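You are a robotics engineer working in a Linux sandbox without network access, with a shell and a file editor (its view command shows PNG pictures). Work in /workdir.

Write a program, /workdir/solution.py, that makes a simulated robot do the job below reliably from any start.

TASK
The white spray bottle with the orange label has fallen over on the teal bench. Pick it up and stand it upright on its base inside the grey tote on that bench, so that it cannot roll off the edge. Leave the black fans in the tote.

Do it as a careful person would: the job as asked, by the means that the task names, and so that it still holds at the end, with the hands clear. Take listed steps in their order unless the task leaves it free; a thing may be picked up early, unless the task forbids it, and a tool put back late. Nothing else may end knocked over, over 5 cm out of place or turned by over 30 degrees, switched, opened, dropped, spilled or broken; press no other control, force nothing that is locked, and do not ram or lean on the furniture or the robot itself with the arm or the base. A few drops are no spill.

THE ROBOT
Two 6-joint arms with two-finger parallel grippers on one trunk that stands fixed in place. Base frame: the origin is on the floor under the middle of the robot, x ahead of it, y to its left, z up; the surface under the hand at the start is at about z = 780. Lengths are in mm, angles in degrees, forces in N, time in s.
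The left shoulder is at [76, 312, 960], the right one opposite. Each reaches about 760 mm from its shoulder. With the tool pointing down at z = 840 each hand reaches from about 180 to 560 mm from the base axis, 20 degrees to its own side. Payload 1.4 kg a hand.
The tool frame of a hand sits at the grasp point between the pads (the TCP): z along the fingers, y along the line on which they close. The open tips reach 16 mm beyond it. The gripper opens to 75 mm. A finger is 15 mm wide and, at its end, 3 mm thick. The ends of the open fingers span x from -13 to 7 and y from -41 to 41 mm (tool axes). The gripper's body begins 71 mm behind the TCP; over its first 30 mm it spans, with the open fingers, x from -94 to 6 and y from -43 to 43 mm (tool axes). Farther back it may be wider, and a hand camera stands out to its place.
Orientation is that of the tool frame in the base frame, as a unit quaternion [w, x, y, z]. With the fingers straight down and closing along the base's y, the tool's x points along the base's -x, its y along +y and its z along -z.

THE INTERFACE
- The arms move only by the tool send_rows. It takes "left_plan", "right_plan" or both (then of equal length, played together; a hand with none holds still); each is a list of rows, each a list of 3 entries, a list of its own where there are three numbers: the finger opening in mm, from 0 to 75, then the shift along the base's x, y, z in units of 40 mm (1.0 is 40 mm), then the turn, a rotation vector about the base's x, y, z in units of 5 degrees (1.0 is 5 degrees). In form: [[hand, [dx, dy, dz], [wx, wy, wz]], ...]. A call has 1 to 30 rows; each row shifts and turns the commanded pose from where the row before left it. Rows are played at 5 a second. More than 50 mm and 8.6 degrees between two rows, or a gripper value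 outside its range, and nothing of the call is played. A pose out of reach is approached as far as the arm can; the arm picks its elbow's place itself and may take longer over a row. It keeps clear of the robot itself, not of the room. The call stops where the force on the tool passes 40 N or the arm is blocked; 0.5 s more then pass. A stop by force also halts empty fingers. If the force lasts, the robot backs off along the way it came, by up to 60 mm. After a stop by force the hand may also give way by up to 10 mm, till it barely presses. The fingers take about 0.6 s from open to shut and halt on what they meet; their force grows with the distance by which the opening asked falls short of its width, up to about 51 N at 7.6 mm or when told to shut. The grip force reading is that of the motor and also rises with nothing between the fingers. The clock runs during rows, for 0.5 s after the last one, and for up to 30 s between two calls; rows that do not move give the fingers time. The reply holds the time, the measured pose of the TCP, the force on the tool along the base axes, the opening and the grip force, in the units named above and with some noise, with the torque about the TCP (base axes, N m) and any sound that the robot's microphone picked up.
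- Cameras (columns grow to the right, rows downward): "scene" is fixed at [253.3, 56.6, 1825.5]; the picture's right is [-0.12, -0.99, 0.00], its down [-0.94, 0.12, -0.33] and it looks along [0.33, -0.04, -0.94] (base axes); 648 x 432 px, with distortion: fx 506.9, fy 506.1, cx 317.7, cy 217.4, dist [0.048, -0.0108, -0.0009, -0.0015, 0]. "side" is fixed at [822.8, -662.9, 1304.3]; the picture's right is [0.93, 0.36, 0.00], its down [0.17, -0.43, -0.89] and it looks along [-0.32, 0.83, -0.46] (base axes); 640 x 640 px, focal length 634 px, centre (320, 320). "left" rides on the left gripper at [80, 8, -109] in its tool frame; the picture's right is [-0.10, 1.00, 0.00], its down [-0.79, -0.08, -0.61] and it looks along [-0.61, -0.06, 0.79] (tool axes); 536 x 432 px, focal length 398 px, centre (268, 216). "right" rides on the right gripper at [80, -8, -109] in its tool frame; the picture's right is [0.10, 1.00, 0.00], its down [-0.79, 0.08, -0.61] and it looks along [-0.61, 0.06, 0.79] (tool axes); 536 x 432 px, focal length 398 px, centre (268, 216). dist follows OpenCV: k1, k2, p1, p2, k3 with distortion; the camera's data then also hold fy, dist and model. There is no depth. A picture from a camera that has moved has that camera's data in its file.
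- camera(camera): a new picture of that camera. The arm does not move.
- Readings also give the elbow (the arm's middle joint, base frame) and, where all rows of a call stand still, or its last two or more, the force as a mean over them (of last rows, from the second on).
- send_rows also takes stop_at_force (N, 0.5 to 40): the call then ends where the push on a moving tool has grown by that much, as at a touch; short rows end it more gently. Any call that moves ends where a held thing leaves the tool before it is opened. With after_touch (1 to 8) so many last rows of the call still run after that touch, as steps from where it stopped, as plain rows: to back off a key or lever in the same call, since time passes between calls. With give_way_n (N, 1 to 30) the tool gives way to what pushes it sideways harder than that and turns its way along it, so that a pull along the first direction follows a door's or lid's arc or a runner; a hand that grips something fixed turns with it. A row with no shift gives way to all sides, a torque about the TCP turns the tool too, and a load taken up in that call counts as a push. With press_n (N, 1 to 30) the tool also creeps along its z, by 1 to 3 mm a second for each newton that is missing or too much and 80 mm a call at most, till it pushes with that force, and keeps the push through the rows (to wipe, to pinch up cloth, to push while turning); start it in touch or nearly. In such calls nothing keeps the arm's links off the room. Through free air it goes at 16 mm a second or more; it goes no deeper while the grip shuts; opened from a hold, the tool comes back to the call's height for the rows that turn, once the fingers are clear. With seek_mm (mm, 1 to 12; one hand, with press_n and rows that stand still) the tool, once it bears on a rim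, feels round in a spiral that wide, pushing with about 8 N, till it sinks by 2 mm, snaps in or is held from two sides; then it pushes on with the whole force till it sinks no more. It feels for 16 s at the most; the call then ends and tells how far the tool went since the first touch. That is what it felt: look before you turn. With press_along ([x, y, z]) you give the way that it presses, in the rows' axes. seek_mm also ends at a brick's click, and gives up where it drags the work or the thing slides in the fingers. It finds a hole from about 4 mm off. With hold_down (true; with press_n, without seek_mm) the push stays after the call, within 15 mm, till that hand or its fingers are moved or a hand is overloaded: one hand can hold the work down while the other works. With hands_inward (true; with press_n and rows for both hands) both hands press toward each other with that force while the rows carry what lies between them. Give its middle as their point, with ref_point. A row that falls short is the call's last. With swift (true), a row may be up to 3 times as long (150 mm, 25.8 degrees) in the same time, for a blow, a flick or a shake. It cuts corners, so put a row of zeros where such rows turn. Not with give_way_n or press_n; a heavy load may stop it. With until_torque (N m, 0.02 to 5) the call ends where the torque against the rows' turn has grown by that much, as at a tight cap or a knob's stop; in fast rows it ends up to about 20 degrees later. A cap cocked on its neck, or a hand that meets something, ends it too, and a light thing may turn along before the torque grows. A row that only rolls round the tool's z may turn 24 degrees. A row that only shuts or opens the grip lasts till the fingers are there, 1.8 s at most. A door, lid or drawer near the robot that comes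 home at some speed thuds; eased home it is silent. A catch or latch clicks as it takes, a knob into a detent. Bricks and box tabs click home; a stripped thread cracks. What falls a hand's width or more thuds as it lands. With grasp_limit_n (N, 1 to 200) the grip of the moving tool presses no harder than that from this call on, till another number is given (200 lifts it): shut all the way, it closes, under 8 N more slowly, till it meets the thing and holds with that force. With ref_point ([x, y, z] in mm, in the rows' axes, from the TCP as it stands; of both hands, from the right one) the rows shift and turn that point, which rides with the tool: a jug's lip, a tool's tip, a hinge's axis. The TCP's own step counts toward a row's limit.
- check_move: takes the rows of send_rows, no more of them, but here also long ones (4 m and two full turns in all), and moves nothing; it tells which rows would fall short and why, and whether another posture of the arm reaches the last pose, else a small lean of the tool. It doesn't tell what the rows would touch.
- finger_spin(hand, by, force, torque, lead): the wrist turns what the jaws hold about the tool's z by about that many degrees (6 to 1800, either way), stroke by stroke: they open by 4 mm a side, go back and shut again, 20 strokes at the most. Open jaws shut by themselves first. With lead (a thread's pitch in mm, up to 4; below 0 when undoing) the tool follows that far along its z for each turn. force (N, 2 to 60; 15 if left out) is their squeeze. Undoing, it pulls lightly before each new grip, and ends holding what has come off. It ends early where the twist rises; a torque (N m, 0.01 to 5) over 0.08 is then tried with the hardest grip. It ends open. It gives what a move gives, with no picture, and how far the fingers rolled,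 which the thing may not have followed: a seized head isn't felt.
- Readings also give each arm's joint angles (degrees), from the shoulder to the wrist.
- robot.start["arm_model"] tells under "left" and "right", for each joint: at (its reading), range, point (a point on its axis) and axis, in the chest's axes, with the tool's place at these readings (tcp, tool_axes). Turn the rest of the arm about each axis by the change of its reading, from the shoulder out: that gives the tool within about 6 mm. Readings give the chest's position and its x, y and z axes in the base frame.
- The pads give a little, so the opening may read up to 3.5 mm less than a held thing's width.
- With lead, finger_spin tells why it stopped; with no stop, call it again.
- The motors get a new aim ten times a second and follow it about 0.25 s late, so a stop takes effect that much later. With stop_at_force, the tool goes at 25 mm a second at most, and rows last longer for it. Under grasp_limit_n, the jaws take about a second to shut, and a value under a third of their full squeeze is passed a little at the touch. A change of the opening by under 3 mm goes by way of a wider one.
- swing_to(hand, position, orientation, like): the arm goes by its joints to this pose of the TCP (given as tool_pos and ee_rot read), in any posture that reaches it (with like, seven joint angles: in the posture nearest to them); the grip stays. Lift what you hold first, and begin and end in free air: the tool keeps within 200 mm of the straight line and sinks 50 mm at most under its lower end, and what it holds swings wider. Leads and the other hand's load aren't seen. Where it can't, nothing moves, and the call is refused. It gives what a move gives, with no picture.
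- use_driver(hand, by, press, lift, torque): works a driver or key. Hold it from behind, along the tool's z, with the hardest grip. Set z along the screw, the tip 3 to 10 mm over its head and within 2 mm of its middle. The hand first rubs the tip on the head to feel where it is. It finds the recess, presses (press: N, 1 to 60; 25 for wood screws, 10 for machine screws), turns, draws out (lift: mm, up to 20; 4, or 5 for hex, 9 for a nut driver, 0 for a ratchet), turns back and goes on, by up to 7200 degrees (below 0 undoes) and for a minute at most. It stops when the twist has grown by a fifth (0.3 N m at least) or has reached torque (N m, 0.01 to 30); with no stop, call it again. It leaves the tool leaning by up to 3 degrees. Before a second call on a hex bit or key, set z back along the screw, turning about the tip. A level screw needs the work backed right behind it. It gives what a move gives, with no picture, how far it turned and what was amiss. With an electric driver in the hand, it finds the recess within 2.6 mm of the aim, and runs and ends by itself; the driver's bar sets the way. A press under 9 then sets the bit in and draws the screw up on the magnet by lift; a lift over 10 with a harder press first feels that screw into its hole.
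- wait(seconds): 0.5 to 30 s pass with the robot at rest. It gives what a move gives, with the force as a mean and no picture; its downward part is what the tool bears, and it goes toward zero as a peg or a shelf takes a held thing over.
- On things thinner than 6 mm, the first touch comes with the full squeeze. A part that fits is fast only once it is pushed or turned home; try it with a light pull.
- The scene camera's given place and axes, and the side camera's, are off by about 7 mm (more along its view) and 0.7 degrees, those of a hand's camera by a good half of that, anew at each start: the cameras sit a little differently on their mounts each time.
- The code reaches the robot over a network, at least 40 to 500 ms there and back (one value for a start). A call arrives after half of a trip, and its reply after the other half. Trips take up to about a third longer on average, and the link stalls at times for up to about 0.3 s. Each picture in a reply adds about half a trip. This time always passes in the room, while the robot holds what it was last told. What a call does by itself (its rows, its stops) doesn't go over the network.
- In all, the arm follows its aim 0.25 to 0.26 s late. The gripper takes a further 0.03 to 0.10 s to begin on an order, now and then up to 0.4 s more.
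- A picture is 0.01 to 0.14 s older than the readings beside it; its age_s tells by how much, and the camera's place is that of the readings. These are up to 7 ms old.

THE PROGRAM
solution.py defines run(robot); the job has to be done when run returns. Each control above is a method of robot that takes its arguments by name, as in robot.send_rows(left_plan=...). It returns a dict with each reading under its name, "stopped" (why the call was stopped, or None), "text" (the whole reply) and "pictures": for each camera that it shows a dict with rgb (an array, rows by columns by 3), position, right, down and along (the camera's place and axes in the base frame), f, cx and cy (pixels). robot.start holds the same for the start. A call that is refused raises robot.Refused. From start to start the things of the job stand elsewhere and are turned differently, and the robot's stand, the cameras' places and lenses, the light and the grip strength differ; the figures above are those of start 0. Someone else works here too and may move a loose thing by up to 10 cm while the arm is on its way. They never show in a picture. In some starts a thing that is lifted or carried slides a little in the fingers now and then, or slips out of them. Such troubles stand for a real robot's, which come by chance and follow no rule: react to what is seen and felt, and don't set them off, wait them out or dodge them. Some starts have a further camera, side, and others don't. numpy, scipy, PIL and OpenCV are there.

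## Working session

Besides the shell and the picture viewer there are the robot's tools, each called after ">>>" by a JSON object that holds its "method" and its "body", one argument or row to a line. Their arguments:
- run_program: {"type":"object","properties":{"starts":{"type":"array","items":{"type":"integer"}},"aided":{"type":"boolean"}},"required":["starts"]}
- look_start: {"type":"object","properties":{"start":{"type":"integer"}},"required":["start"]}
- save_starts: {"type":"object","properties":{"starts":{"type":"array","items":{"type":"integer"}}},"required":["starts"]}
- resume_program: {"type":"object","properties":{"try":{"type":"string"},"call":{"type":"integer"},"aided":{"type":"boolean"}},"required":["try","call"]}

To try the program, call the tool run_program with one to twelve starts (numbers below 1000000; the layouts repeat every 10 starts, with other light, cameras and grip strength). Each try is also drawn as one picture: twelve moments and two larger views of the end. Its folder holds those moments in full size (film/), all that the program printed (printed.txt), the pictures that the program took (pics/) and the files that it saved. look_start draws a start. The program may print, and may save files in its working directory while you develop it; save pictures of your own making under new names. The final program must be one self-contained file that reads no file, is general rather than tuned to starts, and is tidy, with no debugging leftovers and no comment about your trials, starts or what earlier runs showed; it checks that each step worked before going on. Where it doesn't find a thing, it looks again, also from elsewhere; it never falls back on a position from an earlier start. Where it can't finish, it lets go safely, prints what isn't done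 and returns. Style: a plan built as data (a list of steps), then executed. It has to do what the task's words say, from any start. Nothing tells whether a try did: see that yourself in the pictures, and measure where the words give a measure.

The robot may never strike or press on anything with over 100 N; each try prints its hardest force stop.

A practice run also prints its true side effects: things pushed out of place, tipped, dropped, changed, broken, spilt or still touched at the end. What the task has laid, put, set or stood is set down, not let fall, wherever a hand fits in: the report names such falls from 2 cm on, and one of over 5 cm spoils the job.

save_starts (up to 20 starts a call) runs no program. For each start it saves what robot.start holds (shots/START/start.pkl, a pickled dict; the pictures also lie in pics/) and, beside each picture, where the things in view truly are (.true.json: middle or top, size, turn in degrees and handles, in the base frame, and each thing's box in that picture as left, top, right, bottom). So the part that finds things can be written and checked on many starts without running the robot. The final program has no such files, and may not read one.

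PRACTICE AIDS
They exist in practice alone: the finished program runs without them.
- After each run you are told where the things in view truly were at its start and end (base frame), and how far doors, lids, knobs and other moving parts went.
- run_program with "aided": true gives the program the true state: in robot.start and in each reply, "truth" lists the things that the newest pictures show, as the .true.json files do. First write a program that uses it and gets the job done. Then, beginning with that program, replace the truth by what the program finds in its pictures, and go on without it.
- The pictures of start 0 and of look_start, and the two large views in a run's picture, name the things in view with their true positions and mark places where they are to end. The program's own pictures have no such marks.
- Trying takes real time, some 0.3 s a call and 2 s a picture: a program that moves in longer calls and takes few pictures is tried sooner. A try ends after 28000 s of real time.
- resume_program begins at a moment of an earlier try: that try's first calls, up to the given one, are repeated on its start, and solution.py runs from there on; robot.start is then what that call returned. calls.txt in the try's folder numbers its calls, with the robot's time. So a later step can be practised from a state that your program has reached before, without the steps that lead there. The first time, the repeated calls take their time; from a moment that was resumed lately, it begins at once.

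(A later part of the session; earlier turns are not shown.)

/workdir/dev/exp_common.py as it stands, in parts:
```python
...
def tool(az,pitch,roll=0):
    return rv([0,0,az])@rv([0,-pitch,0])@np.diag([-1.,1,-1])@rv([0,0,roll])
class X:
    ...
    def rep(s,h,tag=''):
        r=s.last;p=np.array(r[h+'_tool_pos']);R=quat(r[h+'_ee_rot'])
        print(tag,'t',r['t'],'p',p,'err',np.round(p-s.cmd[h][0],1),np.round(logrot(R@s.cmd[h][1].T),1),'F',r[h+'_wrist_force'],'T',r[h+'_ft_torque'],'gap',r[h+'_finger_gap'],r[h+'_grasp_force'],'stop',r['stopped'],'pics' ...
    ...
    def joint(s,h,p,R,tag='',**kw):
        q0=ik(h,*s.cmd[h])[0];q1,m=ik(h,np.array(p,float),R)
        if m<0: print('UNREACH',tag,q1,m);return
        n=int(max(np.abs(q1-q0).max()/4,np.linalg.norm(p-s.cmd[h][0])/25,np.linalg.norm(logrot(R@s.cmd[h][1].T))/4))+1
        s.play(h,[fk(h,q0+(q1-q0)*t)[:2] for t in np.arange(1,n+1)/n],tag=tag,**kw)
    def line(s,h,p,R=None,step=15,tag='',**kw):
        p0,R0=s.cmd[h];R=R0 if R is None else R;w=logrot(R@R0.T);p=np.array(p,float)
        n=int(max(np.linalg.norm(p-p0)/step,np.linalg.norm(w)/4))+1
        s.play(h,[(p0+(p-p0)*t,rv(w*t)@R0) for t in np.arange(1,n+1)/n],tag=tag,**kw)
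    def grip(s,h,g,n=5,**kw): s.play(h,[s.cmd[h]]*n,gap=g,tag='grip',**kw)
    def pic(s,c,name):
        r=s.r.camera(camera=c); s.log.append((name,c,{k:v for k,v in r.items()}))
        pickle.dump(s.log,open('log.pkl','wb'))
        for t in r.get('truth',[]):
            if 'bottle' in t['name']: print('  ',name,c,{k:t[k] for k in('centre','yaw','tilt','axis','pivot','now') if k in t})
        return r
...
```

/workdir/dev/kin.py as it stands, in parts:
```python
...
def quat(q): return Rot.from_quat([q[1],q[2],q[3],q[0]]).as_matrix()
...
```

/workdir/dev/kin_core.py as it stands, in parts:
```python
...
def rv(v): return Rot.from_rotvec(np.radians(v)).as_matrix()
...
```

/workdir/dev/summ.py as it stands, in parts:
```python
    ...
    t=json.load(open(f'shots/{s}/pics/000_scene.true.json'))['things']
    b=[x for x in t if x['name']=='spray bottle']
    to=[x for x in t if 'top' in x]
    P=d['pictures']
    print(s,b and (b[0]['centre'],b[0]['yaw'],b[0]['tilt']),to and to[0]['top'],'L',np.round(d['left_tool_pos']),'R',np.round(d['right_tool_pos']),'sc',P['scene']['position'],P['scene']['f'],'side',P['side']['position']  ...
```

View /workdir/dev/a.png

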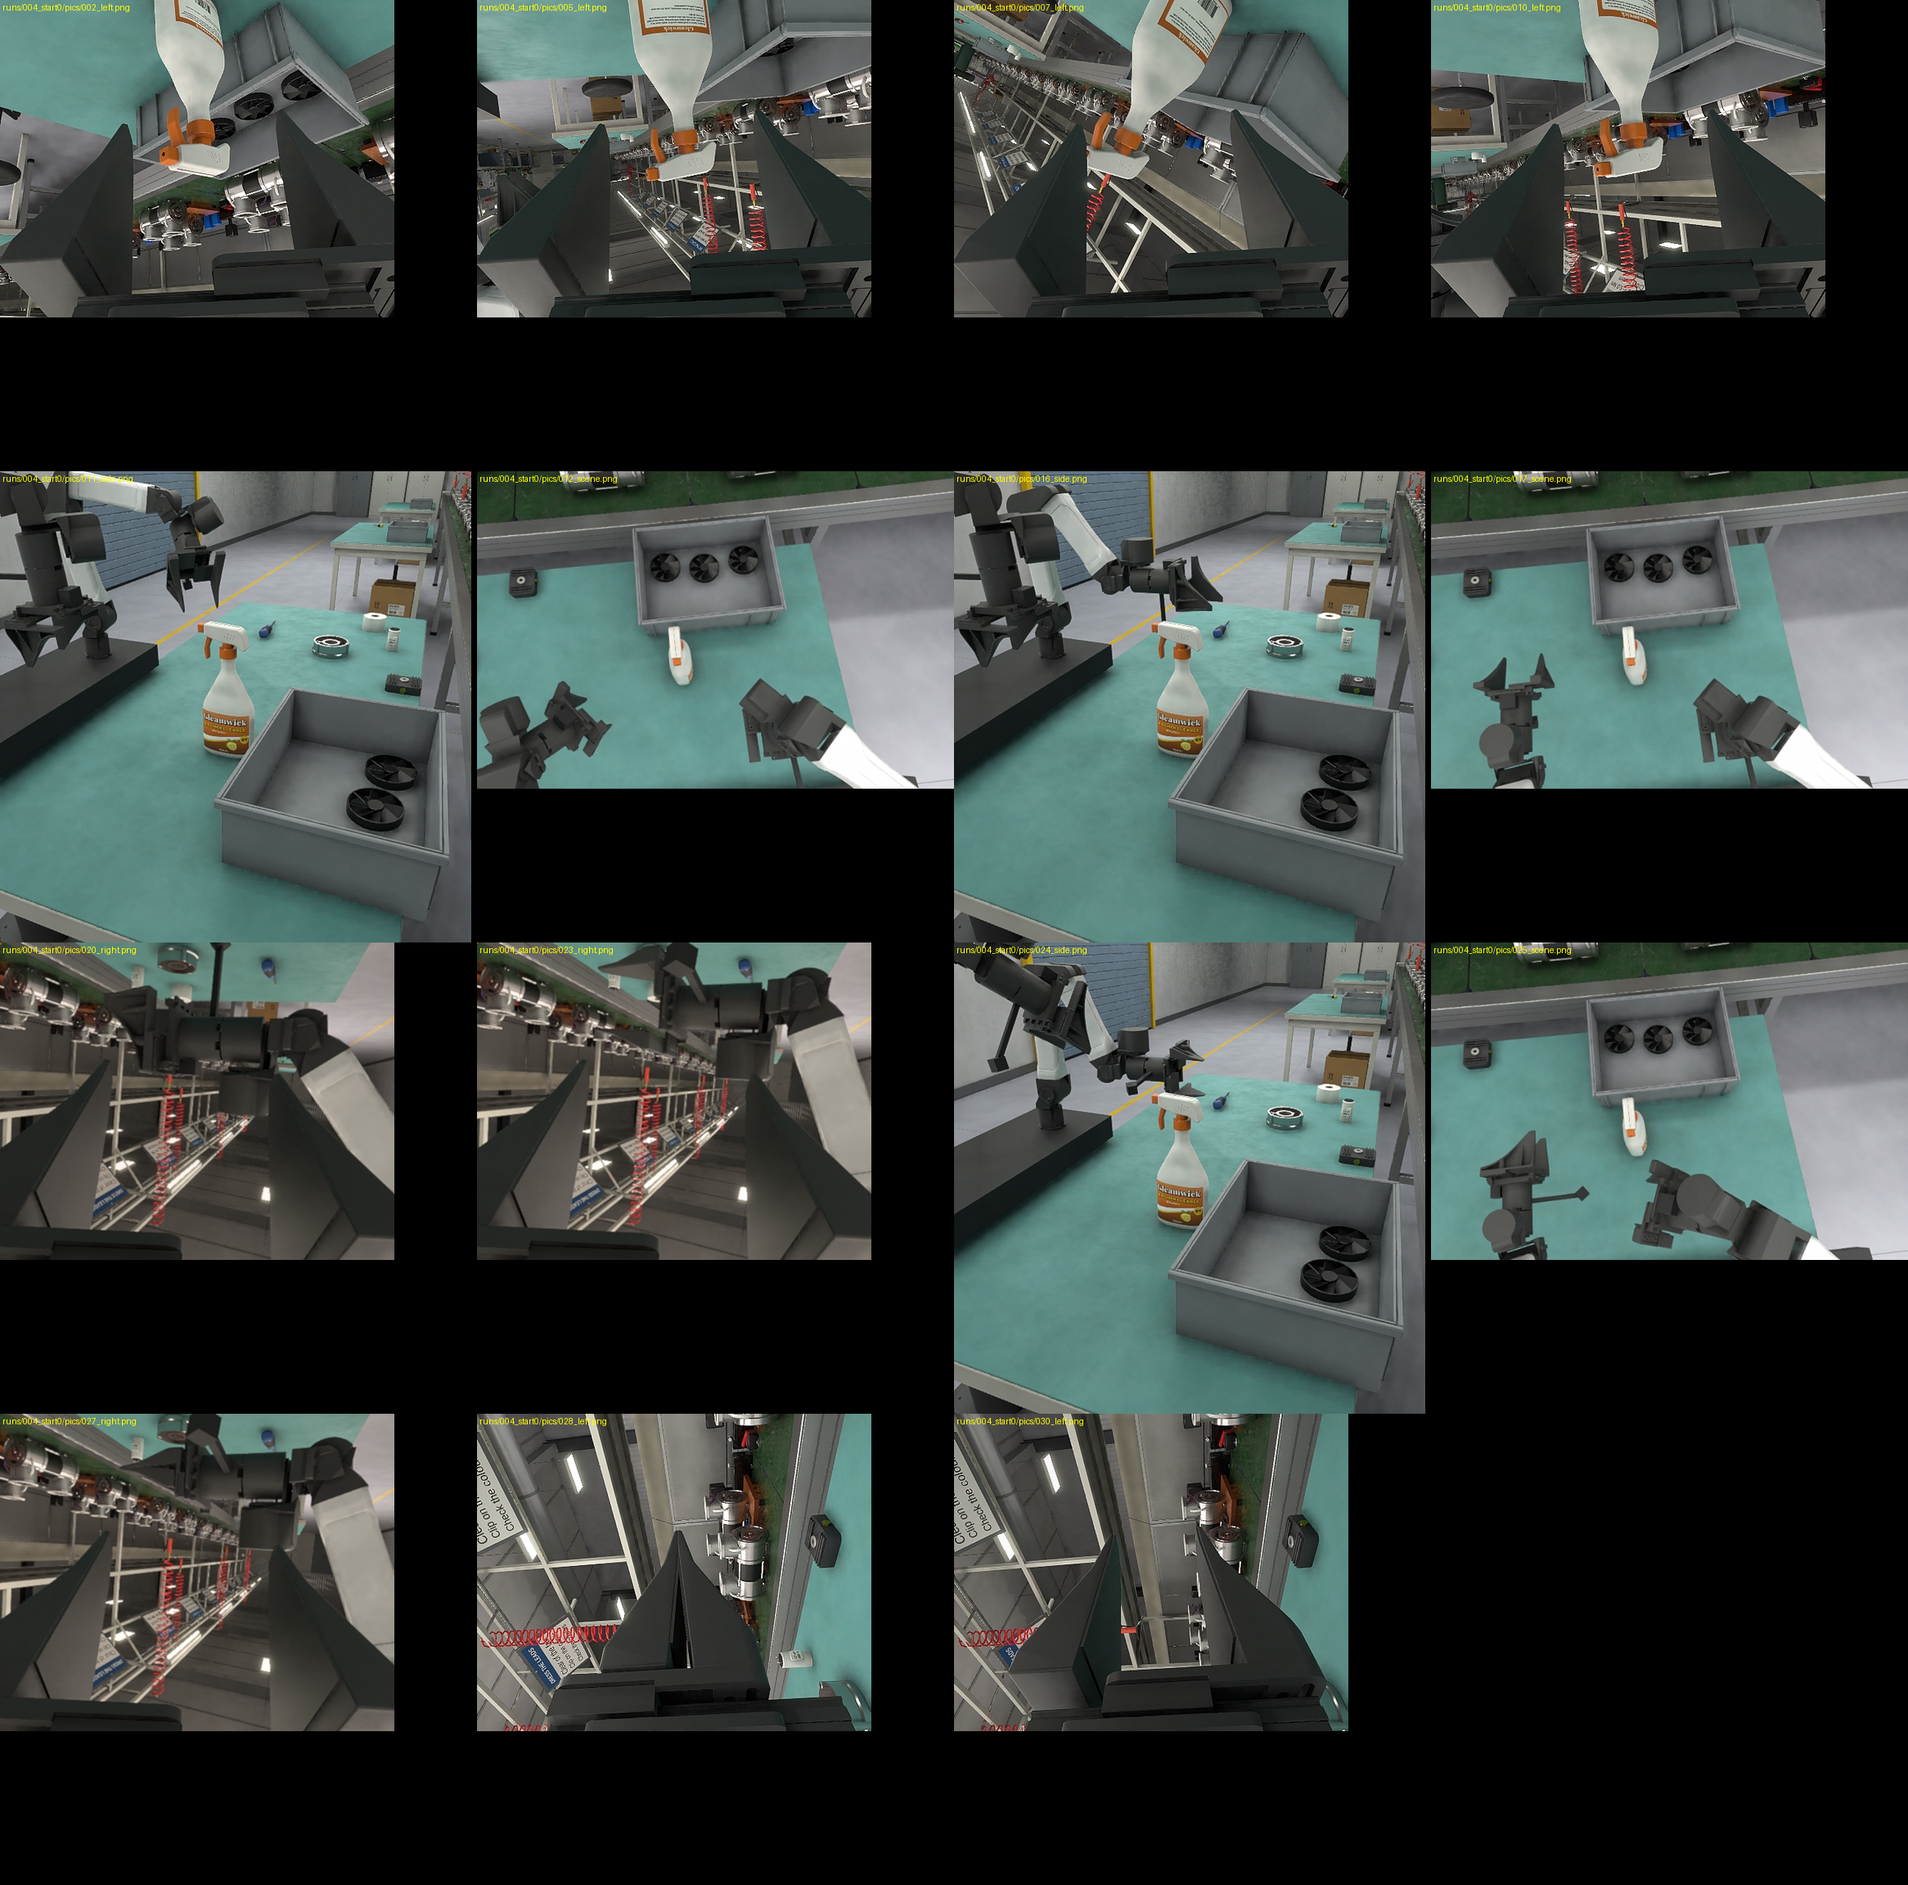

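```bash
cd /workdir; cat > dev/util.py <<'E'
import numpy as np,cv2,pickle,json,glob,os
def proj(c,P):
    d=np.asarray(P,float)-c['position'];x=d@np.array(c['right']);y=d@np.array(c['down']);z=d@np.array(c['along'])
    x=x/z;y=y/z
    if 'dist' in c:
        k1,k2,p1,p2,k3=c['dist'];r=x*x+y*y;g=1+k1*r+k2*r*r+k3*r**3
        x,y=x*g+2*p1*x*y+p2*(r+2*x*x),y*g+p1*(r+2*y*y)+2*p2*x*y
    return np.stack([c['cx']+c['f']*x,c['cy']+c.get('fy',c['f'])*y],-1)
def truth_pose(things):
    b=[t for t in things if t['name']=='spray bottle'];t=[t for t in things if 'trigger' in t['name']]
    if not b: return None
    b=b[0];c=np.array(b['centre'])
    if t:
        t=t[0];y=-np.array(t['axis']);y/=np.linalg.norm(y)
        v=np.array(t['pivot'])-c;v-=y*(v@y);v/=np.linalg.norm(v)
        a=np.arctan2(32,113);z=v*np.cos(a)+np.cross(y,v)*np.sin(a)
        R=np.column_stack([np.cross(y,z),y,z])
        return c-135*z,R
    return c,None
def start(s): return pickle.load(open(f'/workdir/shots/{s}/start.pkl','rb'))
def things(s):
    out=[]
    for f in glob.glob(f'/workdir/shots/{s}/pics/*.true.json'): out+=json.load(open(f))['things']
    return out
def rectify(c,p,R,k=3,x0=-75,x1=75,z0=-15,z1=285,y=0):
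    X,Z=np.meshgrid(np.arange(x0,x1,1/k),np.arange(z1,z0,-1/k))
    uv=proj(c,p+X[...,None]*R[:,0]+Z[...,None]*R[:,2]+y*R[:,1]).astype('f4')
    im=cv2.remap(c['rgb'],uv[...,0]-.5,uv[...,1]-.5,cv2.INTER_CUBIC)
    g=im.copy()
    for x in range(-70,x1,10): cv2.line(g,(int((x-x0)*k),0),(int((x-x0)*k),im.shape[0]),(255,0,0) if x%50==0 else (0,0,255),1)
    for z in range(-10,z1,10):
        cv2.line(g,(0,int((z1-z)*k)),(im.shape[1],int((z1-z)*k)),(255,0,0) if z%50==0 else (0,0,255),1)
    im=cv2.addWeighted(im,.75,g,.25,0)
    for z in range(0,z1,50): cv2.putText(im,str(z),(2,int((z1-z)*k)),0,.4,(255,255,0))
    return im
def save(f,im): cv2.imwrite(f,im[...,::-1])
E
python3 - <<'E'
import sys;sys.path.insert(0,'dev')
from util import *
L=pickle.load(open('runs/004_start0/log.pkl','rb'))
ims=[]
p,R=truth_pose(things(0));print(p,R)
ims.append(rectify(L[1][2]['pictures']['left'],p,R))
ims.append(rectify(start(0)['pictures']['side'],p,R))
ims.append(rectify(start(500003)['pictures']['side'],*truth_pose(things(3))))
p,R=truth_pose(things(6));print(p,R)
ims.append(rectify(start(6)['pictures']['side'],p,R))
save('dev/a.png',np.hstack(ims))
for s in (7,17,27,37,47,107,777777): print(truth_pose(things(s)))
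E
```

```text
[512. 100. 780.] [[ 1. -0.  0.]
 [ 0.  1.  0.]
 [-0. -0.  1.]]
[531.94575285 200.74168738 829.59260928] [[ 0.02650894 -0.01003872 -0.99959817]
 [-0.11012821  0.99383365 -0.01290139]
 [ 0.99356381  0.11042596  0.02523993]]
(array([754., 185., 868.]), None)
(array([754., 185., 868.]), None)
(array([754., 185., 868.]), None)
(array([754., 185., 868.]), None)
(array([754., 185., 868.]), None)
(array([754., 185., 868.]), None)
(array([754., 185., 868.]), None)
```

View /workdir/dev/a.png

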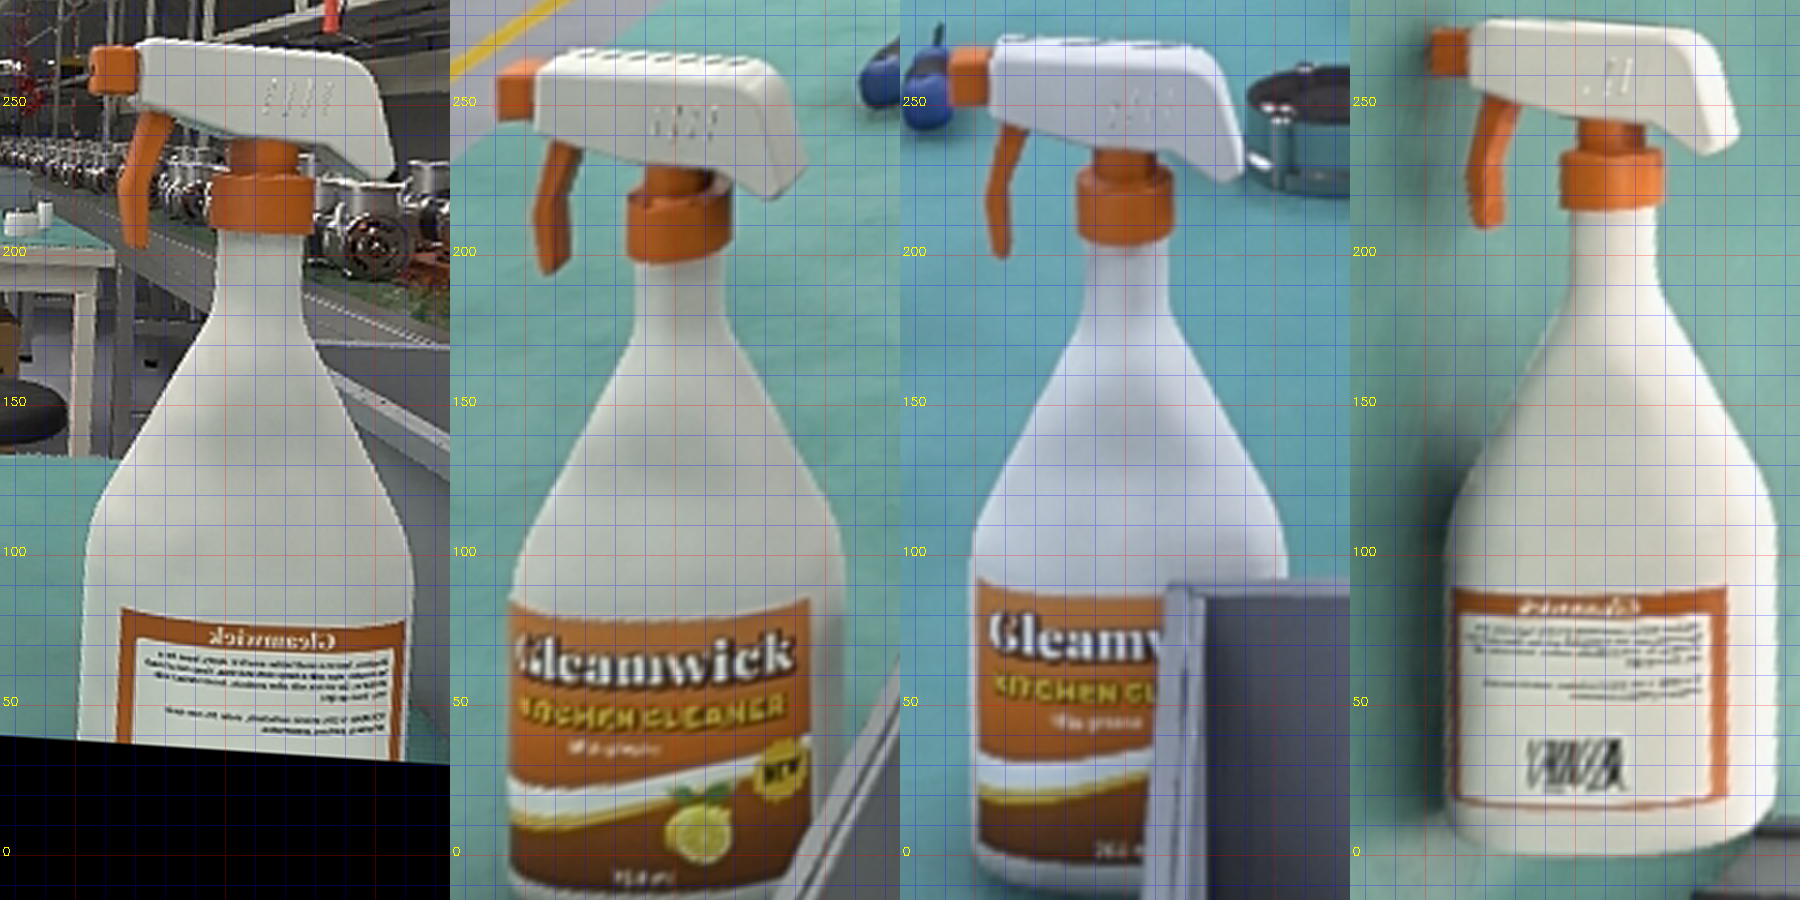

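```bash
cd /workdir; python3 - <<'E'
import sys;sys.path.insert(0,'dev')
from util import *
from kin import *
L=pickle.load(open('runs/004_start0/log.pkl','rb'))
ims=[]
def rect2(c,p,ex,ez,k=2.2,x0=-150,x1=130,z0=-300,z1=40):
    X,Z=np.meshgrid(np.arange(x0,x1,1/k),np.arange(z1,z0,-1/k))
    uv=proj(c,p+X[...,None]*ex+Z[...,None]*ez).astype('f4')
    im=cv2.remap(c['rgb'],uv[...,0]-.5,uv[...,1]-.5,cv2.INTER_CUBIC)
    im=(255*(im/255)**.6).astype('u1')
    g=im.copy()
    for x in range(-140,x1,20): cv2.line(g,(int((x-x0)*k),0),(int((x-x0)*k),im.shape[0]),(255,0,0) if x%100==0 else (0,0,255),1)
    for z in range(z0,z1,20):
        cv2.line(g,(0,int((z1-z)*k)),(im.shape[1],int((z1-z)*k)),(255,0,0) if z%100==0 else (0,0,255),1)
    return cv2.addWeighted(im,.75,g,.25,0)
for name,c,r in L:
    p=np.array(r['left_tool_pos']);R=quat(r['left_ee_rot'])
    if name=='hor' and c=='scene': ims.append(rect2(r['pictures'][c],p-30*R[:,0],R[:,1],R[:,2]))
    if name=='hor' and c=='side': ims.append(rect2(r['pictures'][c],p,R[:,0],R[:,2]))
    if name=='hor2' and c=='scene': ims.append(rect2(r['pictures'][c],p,R[:,0],R[:,2]))
save('dev/a.png',np.hstack(ims))
E
```

```text
Traceback (most recent call last):
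  File "<stdin>", line 17, in <module>
KeyError: 'left_tool_pos'
```

View /workdir/dev/a.png

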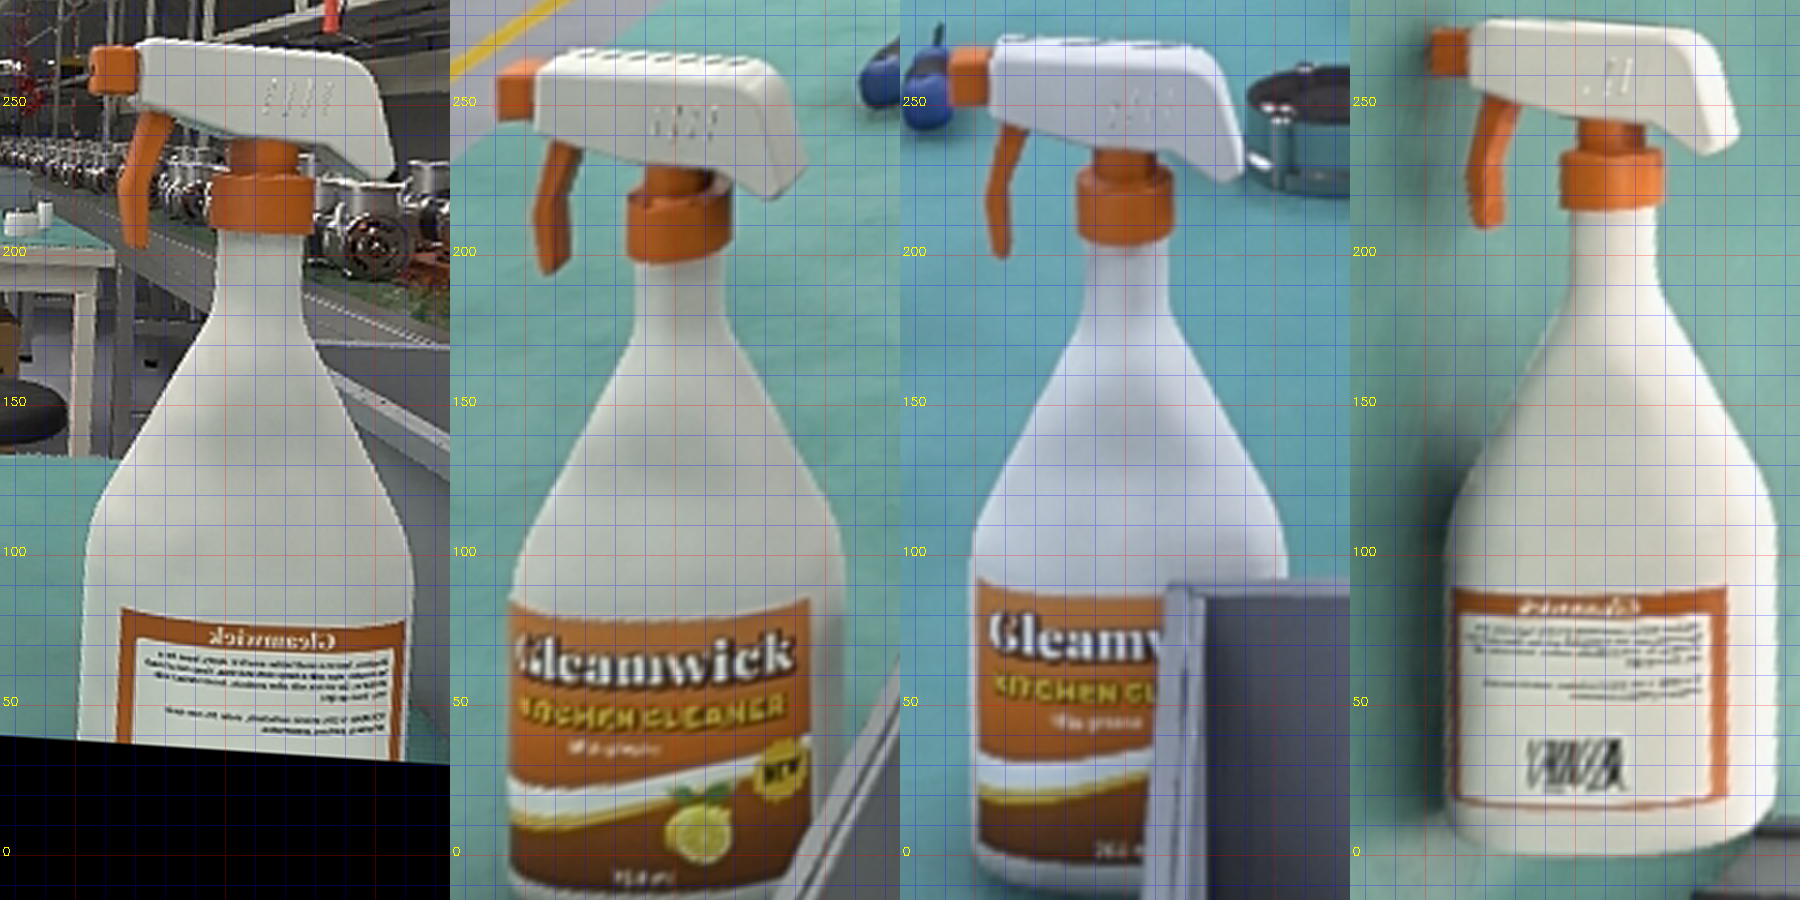

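```bash
cd /workdir; python3 - <<'E'
import sys;sys.path.insert(0,'dev')
from util import *
from kin import *
exec(open('dev/exp_common.py').read())
L=pickle.load(open('runs/004_start0/log.pkl','rb'))
print(L[0][2].keys(),L[0][2]['text'])
ims=[]
def rect2(c,p,ex,ez,k=2.2,x0=-150,x1=130,z0=-300,z1=40):
    X,Z=np.meshgrid(np.arange(x0,x1,1/k),np.arange(z1,z0,-1/k))
    uv=proj(c,p+X[...,None]*ex+Z[...,None]*ez).astype('f4')
    im=cv2.remap(c['rgb'],uv[...,0]-.5,uv[...,1]-.5,cv2.INTER_CUBIC)
    im=(255*(im/255)**.6).astype('u1')
    g=im.copy()
    for x in range(-140,x1,20): cv2.line(g,(int((x-x0)*k),0),(int((x-x0)*k),im.shape[0]),(255,0,0) if x%100==0 else (0,0,255),1)
    for z in range(z0,z1,20):
        cv2.line(g,(0,int((z1-z)*k)),(im.shape[1],int((z1-z)*k)),(255,0,0) if z%100==0 else (0,0,255),1)
    return cv2.addWeighted(im,.75,g,.25,0)
for name,c,r in L:
    p,R=(np.array([500.2,330.7,1023.1]),tool(0,90)) if name=='hor' else (np.array([479.8,300.8,1022.4]),tool(0,90,-90))
    if name=='hor' and c=='scene': ims.append(rect2(r['pictures'][c],p-30*R[:,0],R[:,1],R[:,2]))
    if name=='hor' and c=='side': ims.append(rect2(r['pictures'][c],p,R[:,0],R[:,2]))
    if name=='hor2' and c=='scene': ims.append(rect2(r['pictures'][c],p,R[:,0],R[:,2]))
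save('dev/a.png',np.hstack(ims))
E
```

```text
dict_keys(['stopped', 'text', 'taken', 'truth', 'pictures']) taken
```

View /workdir/dev/a.png

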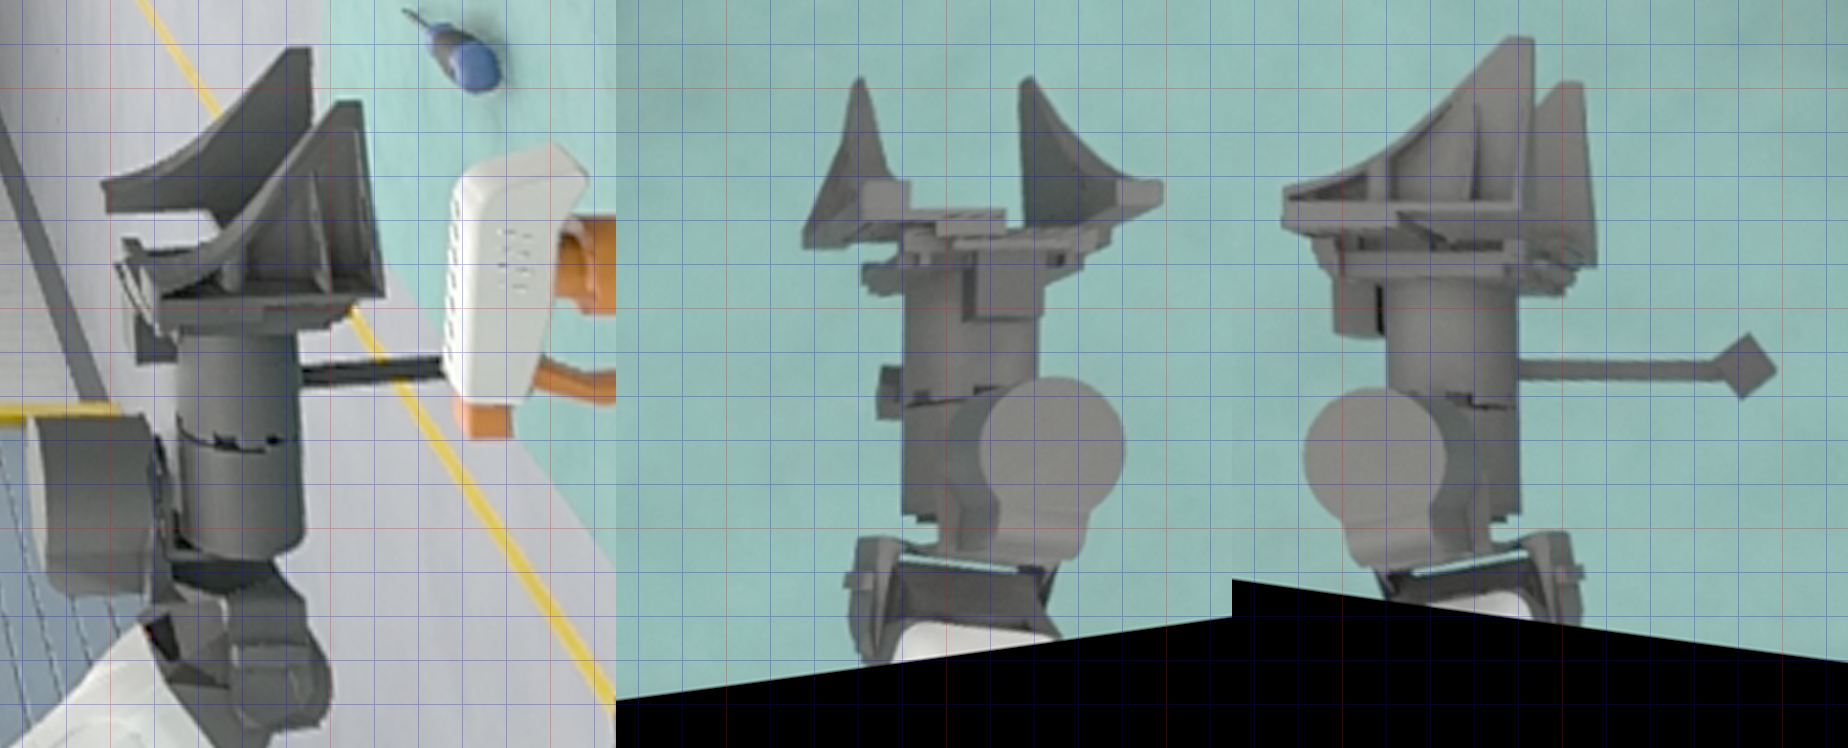

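```bash
cd /workdir; cat > dev/e2.py <<'E'
def tb(r):
    T=r['truth'];b=[t for t in T if t['name']=='spray bottle'][0];t=[t for t in T if 'trigger' in t['name']][0]
    c=np.array(b['centre']);y=-np.array(t['axis']);y/=np.linalg.norm(y)
    v=np.array(t['pivot'])-c;v-=y*(v@y);v/=np.linalg.norm(v)
    a=np.arctan2(32,113);z=v*np.cos(a)+np.cross(y,v)*np.sin(a)
    R=np.column_stack([np.cross(y,z),y,z])
    return c-135*z+3.5*R[:,0],R
def run(robot):
    x=X(robot);h='left'
    def inhand(name,c='side'):
        r=robot.camera(camera=c)
        try: p,R=tb(r)
        except Exception: print('no truth');return
        P=np.array(x.last[h+'_tool_pos']);Q=quat(x.last[h+'_ee_rot'])
        print('   ',name,'base',np.round(p),'up',np.round(R[:,2],2),'tcp in b',np.round(R.T@(P-p),1),'toolz in b',np.round(R.T@Q[:,2],2),'trig',[t['now'] for t in r['truth'] if 'now' in t])
    p,R=tb(robot.camera(camera='side'))
    print(p,R)
    g=p+R@[0,0,254]
    if R[2,2]>.9:
        T=tool(0,50)
        x.joint(h,g-T[:,2]*90+[0,60,20],T,tag='pre0')
        x.line(h,g-T[:,2]*90,tag='pre');x.pic('left','pre')
        x.line(h,g+[0,0,3],tag='at');x.pic('left','at');inhand('at')
        x.grip(h,0,6);x.pic('left','shut');inhand('shut')
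        x.line(h,g+[0,0,50],step=8,tag='lift');x.last=robot.wait(seconds=1);x.rep(h);inhand('lift')
        x.line(h,g+[0,0,35],step=8,tag='down');x.last=robot.wait(seconds=1);x.rep(h);inhand('down')
        for pi in (60,70,80,60,40):
            x.line(h,g+[-40,0,60],tool(0,pi),tag=f'pitch{pi}');inhand('p')
        for f in (25,15,10):
            x.grip(h,0,6,grasp_limit_n=f);inhand(f'f{f}')
        x.grip(h,0,6,grasp_limit_n=200)
        x.line(h,g+[-40,0,0],step=5,tag='put',stop_at_force=8);inhand('put')
    else:
        T=tool(0,0)
        x.joint(h,g+[0,0,100],T,tag='pre');x.pic('left','pre')
        x.line(h,g,tag='at');x.pic('left','at');inhand('at')
        x.grip(h,0,6);x.pic('left','shut');inhand('shut')
        piv=p+[0,0,-50]
        for a in (15,30,45,60,75,90):
            x.line(h,piv+rv([0,a,0])@(g-piv),tool(0,a*.3),step=10,tag=f'arc{a}');inhand(f'arc{a}')
        x.line(h,x.cmd[h][0]+[-50,0,40],step=8,tag='lift');inhand('lift');x.pic('left','hang')
        x.last=robot.wait(seconds=2);x.rep(h);inhand('lift')
E
cat dev/kin_core.py dev/exp_common.py dev/e2.py > solution.py
```

```text
(no output)
```

>>> {"method": "run_program", "body": {
  "starts": [0,6],
  "aided": true
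}}

```text
start 0: the program ran to its end; ended at 32 s after 35 calls; force stops 0; side effects: none; picture: runs/005_start0/film.png
truly, at the start (base frame, mm): spray bottle middle [512.0, 100.0, 915.0], turned 0.0 degrees; grey fan tote 3 top [763.0, 0.0, 784.0], turned 0.0 degrees; spare fan middle [820.0, 2.0, 793.0], turned 45.0 degrees; spray bottle trigger middle [476.0, 100.0, 1005.0], turned to -0.0 degrees (shut 0.0, open 20.0)
truly, at the end (base frame, mm): spray bottle middle [481.0, 112.0, 915.0], turned -1.0 degrees; grey fan tote 3 top [763.0, 0.0, 784.0], turned 0.0 degrees; spare fan middle [820.0, 2.0, 793.0], turned 45.0 degrees; spray bottle trigger middle [444.0, 112.0, 1005.0], turned to -0.0 degrees (shut 0.0, open 20.0); grey fan tote 3 middle [763.0, 0.0, 840.0], turned 90.0 degrees
truly, parts that move: spray bottle trigger turns from 0 (shut) to 20 (open) degrees: -0 at the start, -0 to -0 on the way, -0 at the end
5] trig [-0.0]
pitch70 t 18.5 p [ 475.8   96.7 1089.4] err [ 0.3 -3.3 -4.6] [ 0.4  2.7 -0.2] F [3.8, -2.1, 2.9] T [-0.01, 0.08, -0.03] gap 0.2 39.2 stop None pics []
    p base [486. 112. 780.] up [-0.01  0.    1.  ] tcp in b [ -7.1 -15.4 309.4] toolz in b [ 0.92  0.01 -0.39] trig [-0.0]
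pitch80 t 19.8 p [ 477.1   96.7 1090.2] err [ 1.6 -3.3 -3.8] [0.5 3.  0.1] F [2.4, -2.0, 1.8] T [0.0, 0.09, -0.04] gap 0.2 38.8 stop None pics []
    p base [486. 112. 780.] up [-0.01  0.    1.  ] tcp in b [ -5.8 -15.3 310.2] toolz in b [ 0.97  0.01 -0.23] trig [-0.0]
pitch60 t 21.6 p [ 472.8   97.2 1094.5] err [-2.7 -2.8  0.5] [ 1.3  1.8 -0.4] F [-4.3, 2.9, -4.0] T [-0.01, -0.05, 0.0] gap 0.2 38.9 stop None pics []
    p base [486. 112. 780.] up [-0.01  0.    1.  ] tcp in b [-10.1 -14.9 314.6] toolz in b [ 0.85  0.01 -0.53] trig [-0.0]
pitch40 t 23.3 p [ 473.7   97.9 1094.4] err [-1.8 -2.1  0.4] [ 1.   1.6 -0.6] F [-6.1, 2.7, -5.1] T [0.04, -0.04, 0.01] gap 0.2 39.4 stop None pics []
    p base [486. 112. 780.] up [-0.01  0.    1.  ] tcp in b [ -9.2 -14.2 314.5] toolz in b [ 0.62  0.01 -0.79] trig [-0.0]
grip t 25.2 p [ 473.7   97.9 1094.5] err [-1.8 -2.1  0.5] [ 0.9  1.5 -0.5] F [-5.5, 2.8, -4.4] T [0.03, -0.04, 0.04] gap 0.2 39.2 stop None pics []
    f25 base [486. 112. 780.] up [-0.01  0.    1.  ] tcp in b [ -9.2 -14.2 314.6] toolz in b [ 0.62  0.01 -0.79] trig [-0.0]
grip t 27.0 p [ 473.8   97.9 1094.6] err [-1.7 -2.1  0.6] [ 0.9  1.5 -0.5] F [-4.0, 3.0, -4.5] T [0.03, -0.03, 0.01] gap 0.2 39.1 stop None pics []
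    f15 base [486. 112. 780.] up [-0.01  0.    1.  ] tcp in b [ -9.1 -14.2 314.7] toolz in b [ 0.62  0.01 -0.79] trig [-0.0]
grip t 28.9 p [ 473.9   98.  1094.6] err [-1.6 -2.   0.6] [ 0.9  1.5 -0.5] F [-5.7, 2.8, -3.9] T [0.02, -0.04, 0.0] gap 0.2 39.9 stop None pics []
    f10 base [486. 112. 780.] up [-0.01  0.    1.  ] tcp in b [ -9.  -14.1 314.7] toolz in b [ 0.62  0.01 -0.79] trig [-0.0]
grip t 30.8 p [ 473.9   98.  1094.7] err [-1.6 -2.   0.7] [ 0.9  1.5 -0.7] F [-3.7, 3.3, -3.1] T [0.03, -0.02, 0.02] gap 0.2 39.3 stop None pics []
put t 31.8 p [ 473.4   98.  1094.9] err [-2.1 -2.  60.9] [ 0.9  1.6 -0.7] F [-3.8, 1.6, -4.2] T [0.01, -0.06, 0.03] gap 0.2 39.5 stop stopped in row 2 (left hand): the force on the tool changed by as much as was asked; the commanded pose now lies on the row's line, as far along as the tool got pics []
    put base [486. 112. 780.] up [-0.01  0.    1.  ] tcp in b [ -9.5 -14.1 315. ] toolz in b [ 0.62  0.01 -0.79] trig [-0.0]

start 6: the program ran to its end; ended at 24 s after 26 calls; force stops 0; side effects: spray is still touched; picture: runs/005_start6/film.png
truly, at the start (base frame, mm): spray bottle middle [397.0, 199.0, 833.0], turned -77.0 degrees; grey fan tote 3 top [780.0, 153.0, 784.0], turned 0.0 degrees; spare fan middle [837.0, 155.0, 793.0], turned 45.0 degrees; spray bottle trigger middle [305.0, 202.0, 799.0], turned to -0.0 degrees (shut 0.0, open 20.0)
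truly, at the end (base frame, mm): spray bottle middle [496.0, 200.0, 928.0], turned 4.0 degrees; grey fan tote 3 top [796.0, 153.0, 784.0], turned -1.0 degrees; spare fan middle [853.0, 153.0, 793.0], turned 44.0 degrees; spray bottle trigger middle [455.0, 200.0, 1017.0], turned to -0.0 degrees (shut 0.0, open 20.0); grey fan tote 3 middle [796.0, 153.0, 840.0], turned 89.0 degrees
truly, parts that move: spray bottle trigger turns from 0 (shut) to 20 (open) degrees: -0 at the start, -0 to -0 on the way, -0 at the end
  0.02] tcp in b [  2.9  -3.  252.4] toolz in b [-1.    0.03 -0.02] trig [-0.0]
arc15 t 8.8 p [281.8 199.9 889. ] err [-19.6   2.8 -14.3] [ 0.9  6.  -0.3] F [-3.3, 1.0, -9.0] T [-0.09, 0.68, -0.02] gap 24.1 51.6 stop None pics []
    arc15 base [525. 218. 830.] up [-0.97 -0.07  0.22] tcp in b [  2.8  -1.6 250.9] toolz in b [-0.98  0.03 -0.2 ] trig [-0.0]
arc30 t 10.8 p [316.7 201.  944.9] err [-23.7   3.9 -14. ] [1.1 6.6 0.4] F [-3.1, 0.3, -7.2] T [-0.08, 0.53, -0.03] gap 24.1 51.5 stop None pics []
    arc30 base [539. 219. 826.] up [-0.88 -0.07  0.46] tcp in b [  2.5  -1.5 252.9] toolz in b [-0.87  0.03 -0.5 ] trig [-0.0]
arc45 t 13.0 p [368.6 199.7 983.8] err [-23.8   2.6 -18.7] [ 1.1  7.8 -0.2] F [-5.9, 0.9, -8.5] T [-0.04, 0.64, 0.09] gap 24.1 51.9 stop None pics []
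    arc45 base [560. 211. 818.] up [-0.76 -0.04  0.65] tcp in b [  1.5  -0.9 253.3] toolz in b [-0.69  0.03 -0.72] trig [-0.0]
arc60 t 15.1 p [ 433.1  198.8 1006.5] err [-20.8   1.7 -24.7] [ 0.8  7.9 -0.1] F [-9.3, 1.7, -12.8] T [-0.04, 0.7, 0.0] gap 24.1 53.2 stop None pics []
    arc60 base [600. 205. 812.] up [-0.66 -0.02  0.76] tcp in b [  1.   -2.5 256.2] toolz in b [-0.51  0.03 -0.86] trig [-0.0]
arc75 t 17.2 p [ 535.7  199.7 1050.4] err [14.9  2.6  7.5] [ 0.7 -4.7  0.5] F [-14.3, 4.1, -10.0] T [-0.11, -0.97, 0.17] gap 23.7 52.6 stop None pics []
    arc75 base [606. 204. 792.] up [-0.26  0.01  0.96] tcp in b [ 1.00e-01 -7.00e+00  2.68e+02] toolz in b [ 0.21  0.01 -0.98] trig [-0.0]
arc90 t 18.1 p [ 548.4  200.1 1043.5] err [-40.    3.    6.5] [ 1.3 -1.2  0.4] F [-12.1, 3.6, -10.9] T [-0.15, -1.27, 0.15] gap 23.8 52.2 stop None pics []
    arc90 base [606. 203. 788.] up [-0.2   0.02  0.98] tcp in b [ -6.5  -6.9 261.4] toolz in b [ 0.29  0.02 -0.96] trig [-0.0]
lift t 20.6 p [ 485.6  198.1 1053.1] err [-52.8   1.  -23.9] [1.2 6.8 0. ] F [9.9, -1.5, -3.1] T [0.02, -0.37, 0.0] gap 24.1 52.4 stop None pics []
    lift base [506. 199. 793.] up [-0.05  0.02  1.  ] tcp in b [ -7.7  -4.8 260.4] toolz in b [ 0.3   0.02 -0.95] trig [-0.0]
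   hang left {'centre': [496.0, 201.0, 928.0], 'yaw': 4.0, 'tilt': 3}
   hang left {'centre': [455.0, 200.0, 1017.0], 'axis': [0.06, -1.0, 0.02], 'pivot': [458.0, 201.0, 1040.0], 'now': -0.0}
 t 23.4 p [ 485.5  198.  1053. ] err [-52.9   0.9 -24. ] [1.2 6.8 0. ] F [8.4, -2.1, -3.8] T [0.02, -0.38, 0.04] gap 24.1 51.6 stop None pics []
    lift base [506. 198. 793.] up [-0.05  0.02  1.  ] tcp in b [ -7.8  -3.9 260.3] toolz in b [ 0.3   0.02 -0.95] trig [-0.0]
```

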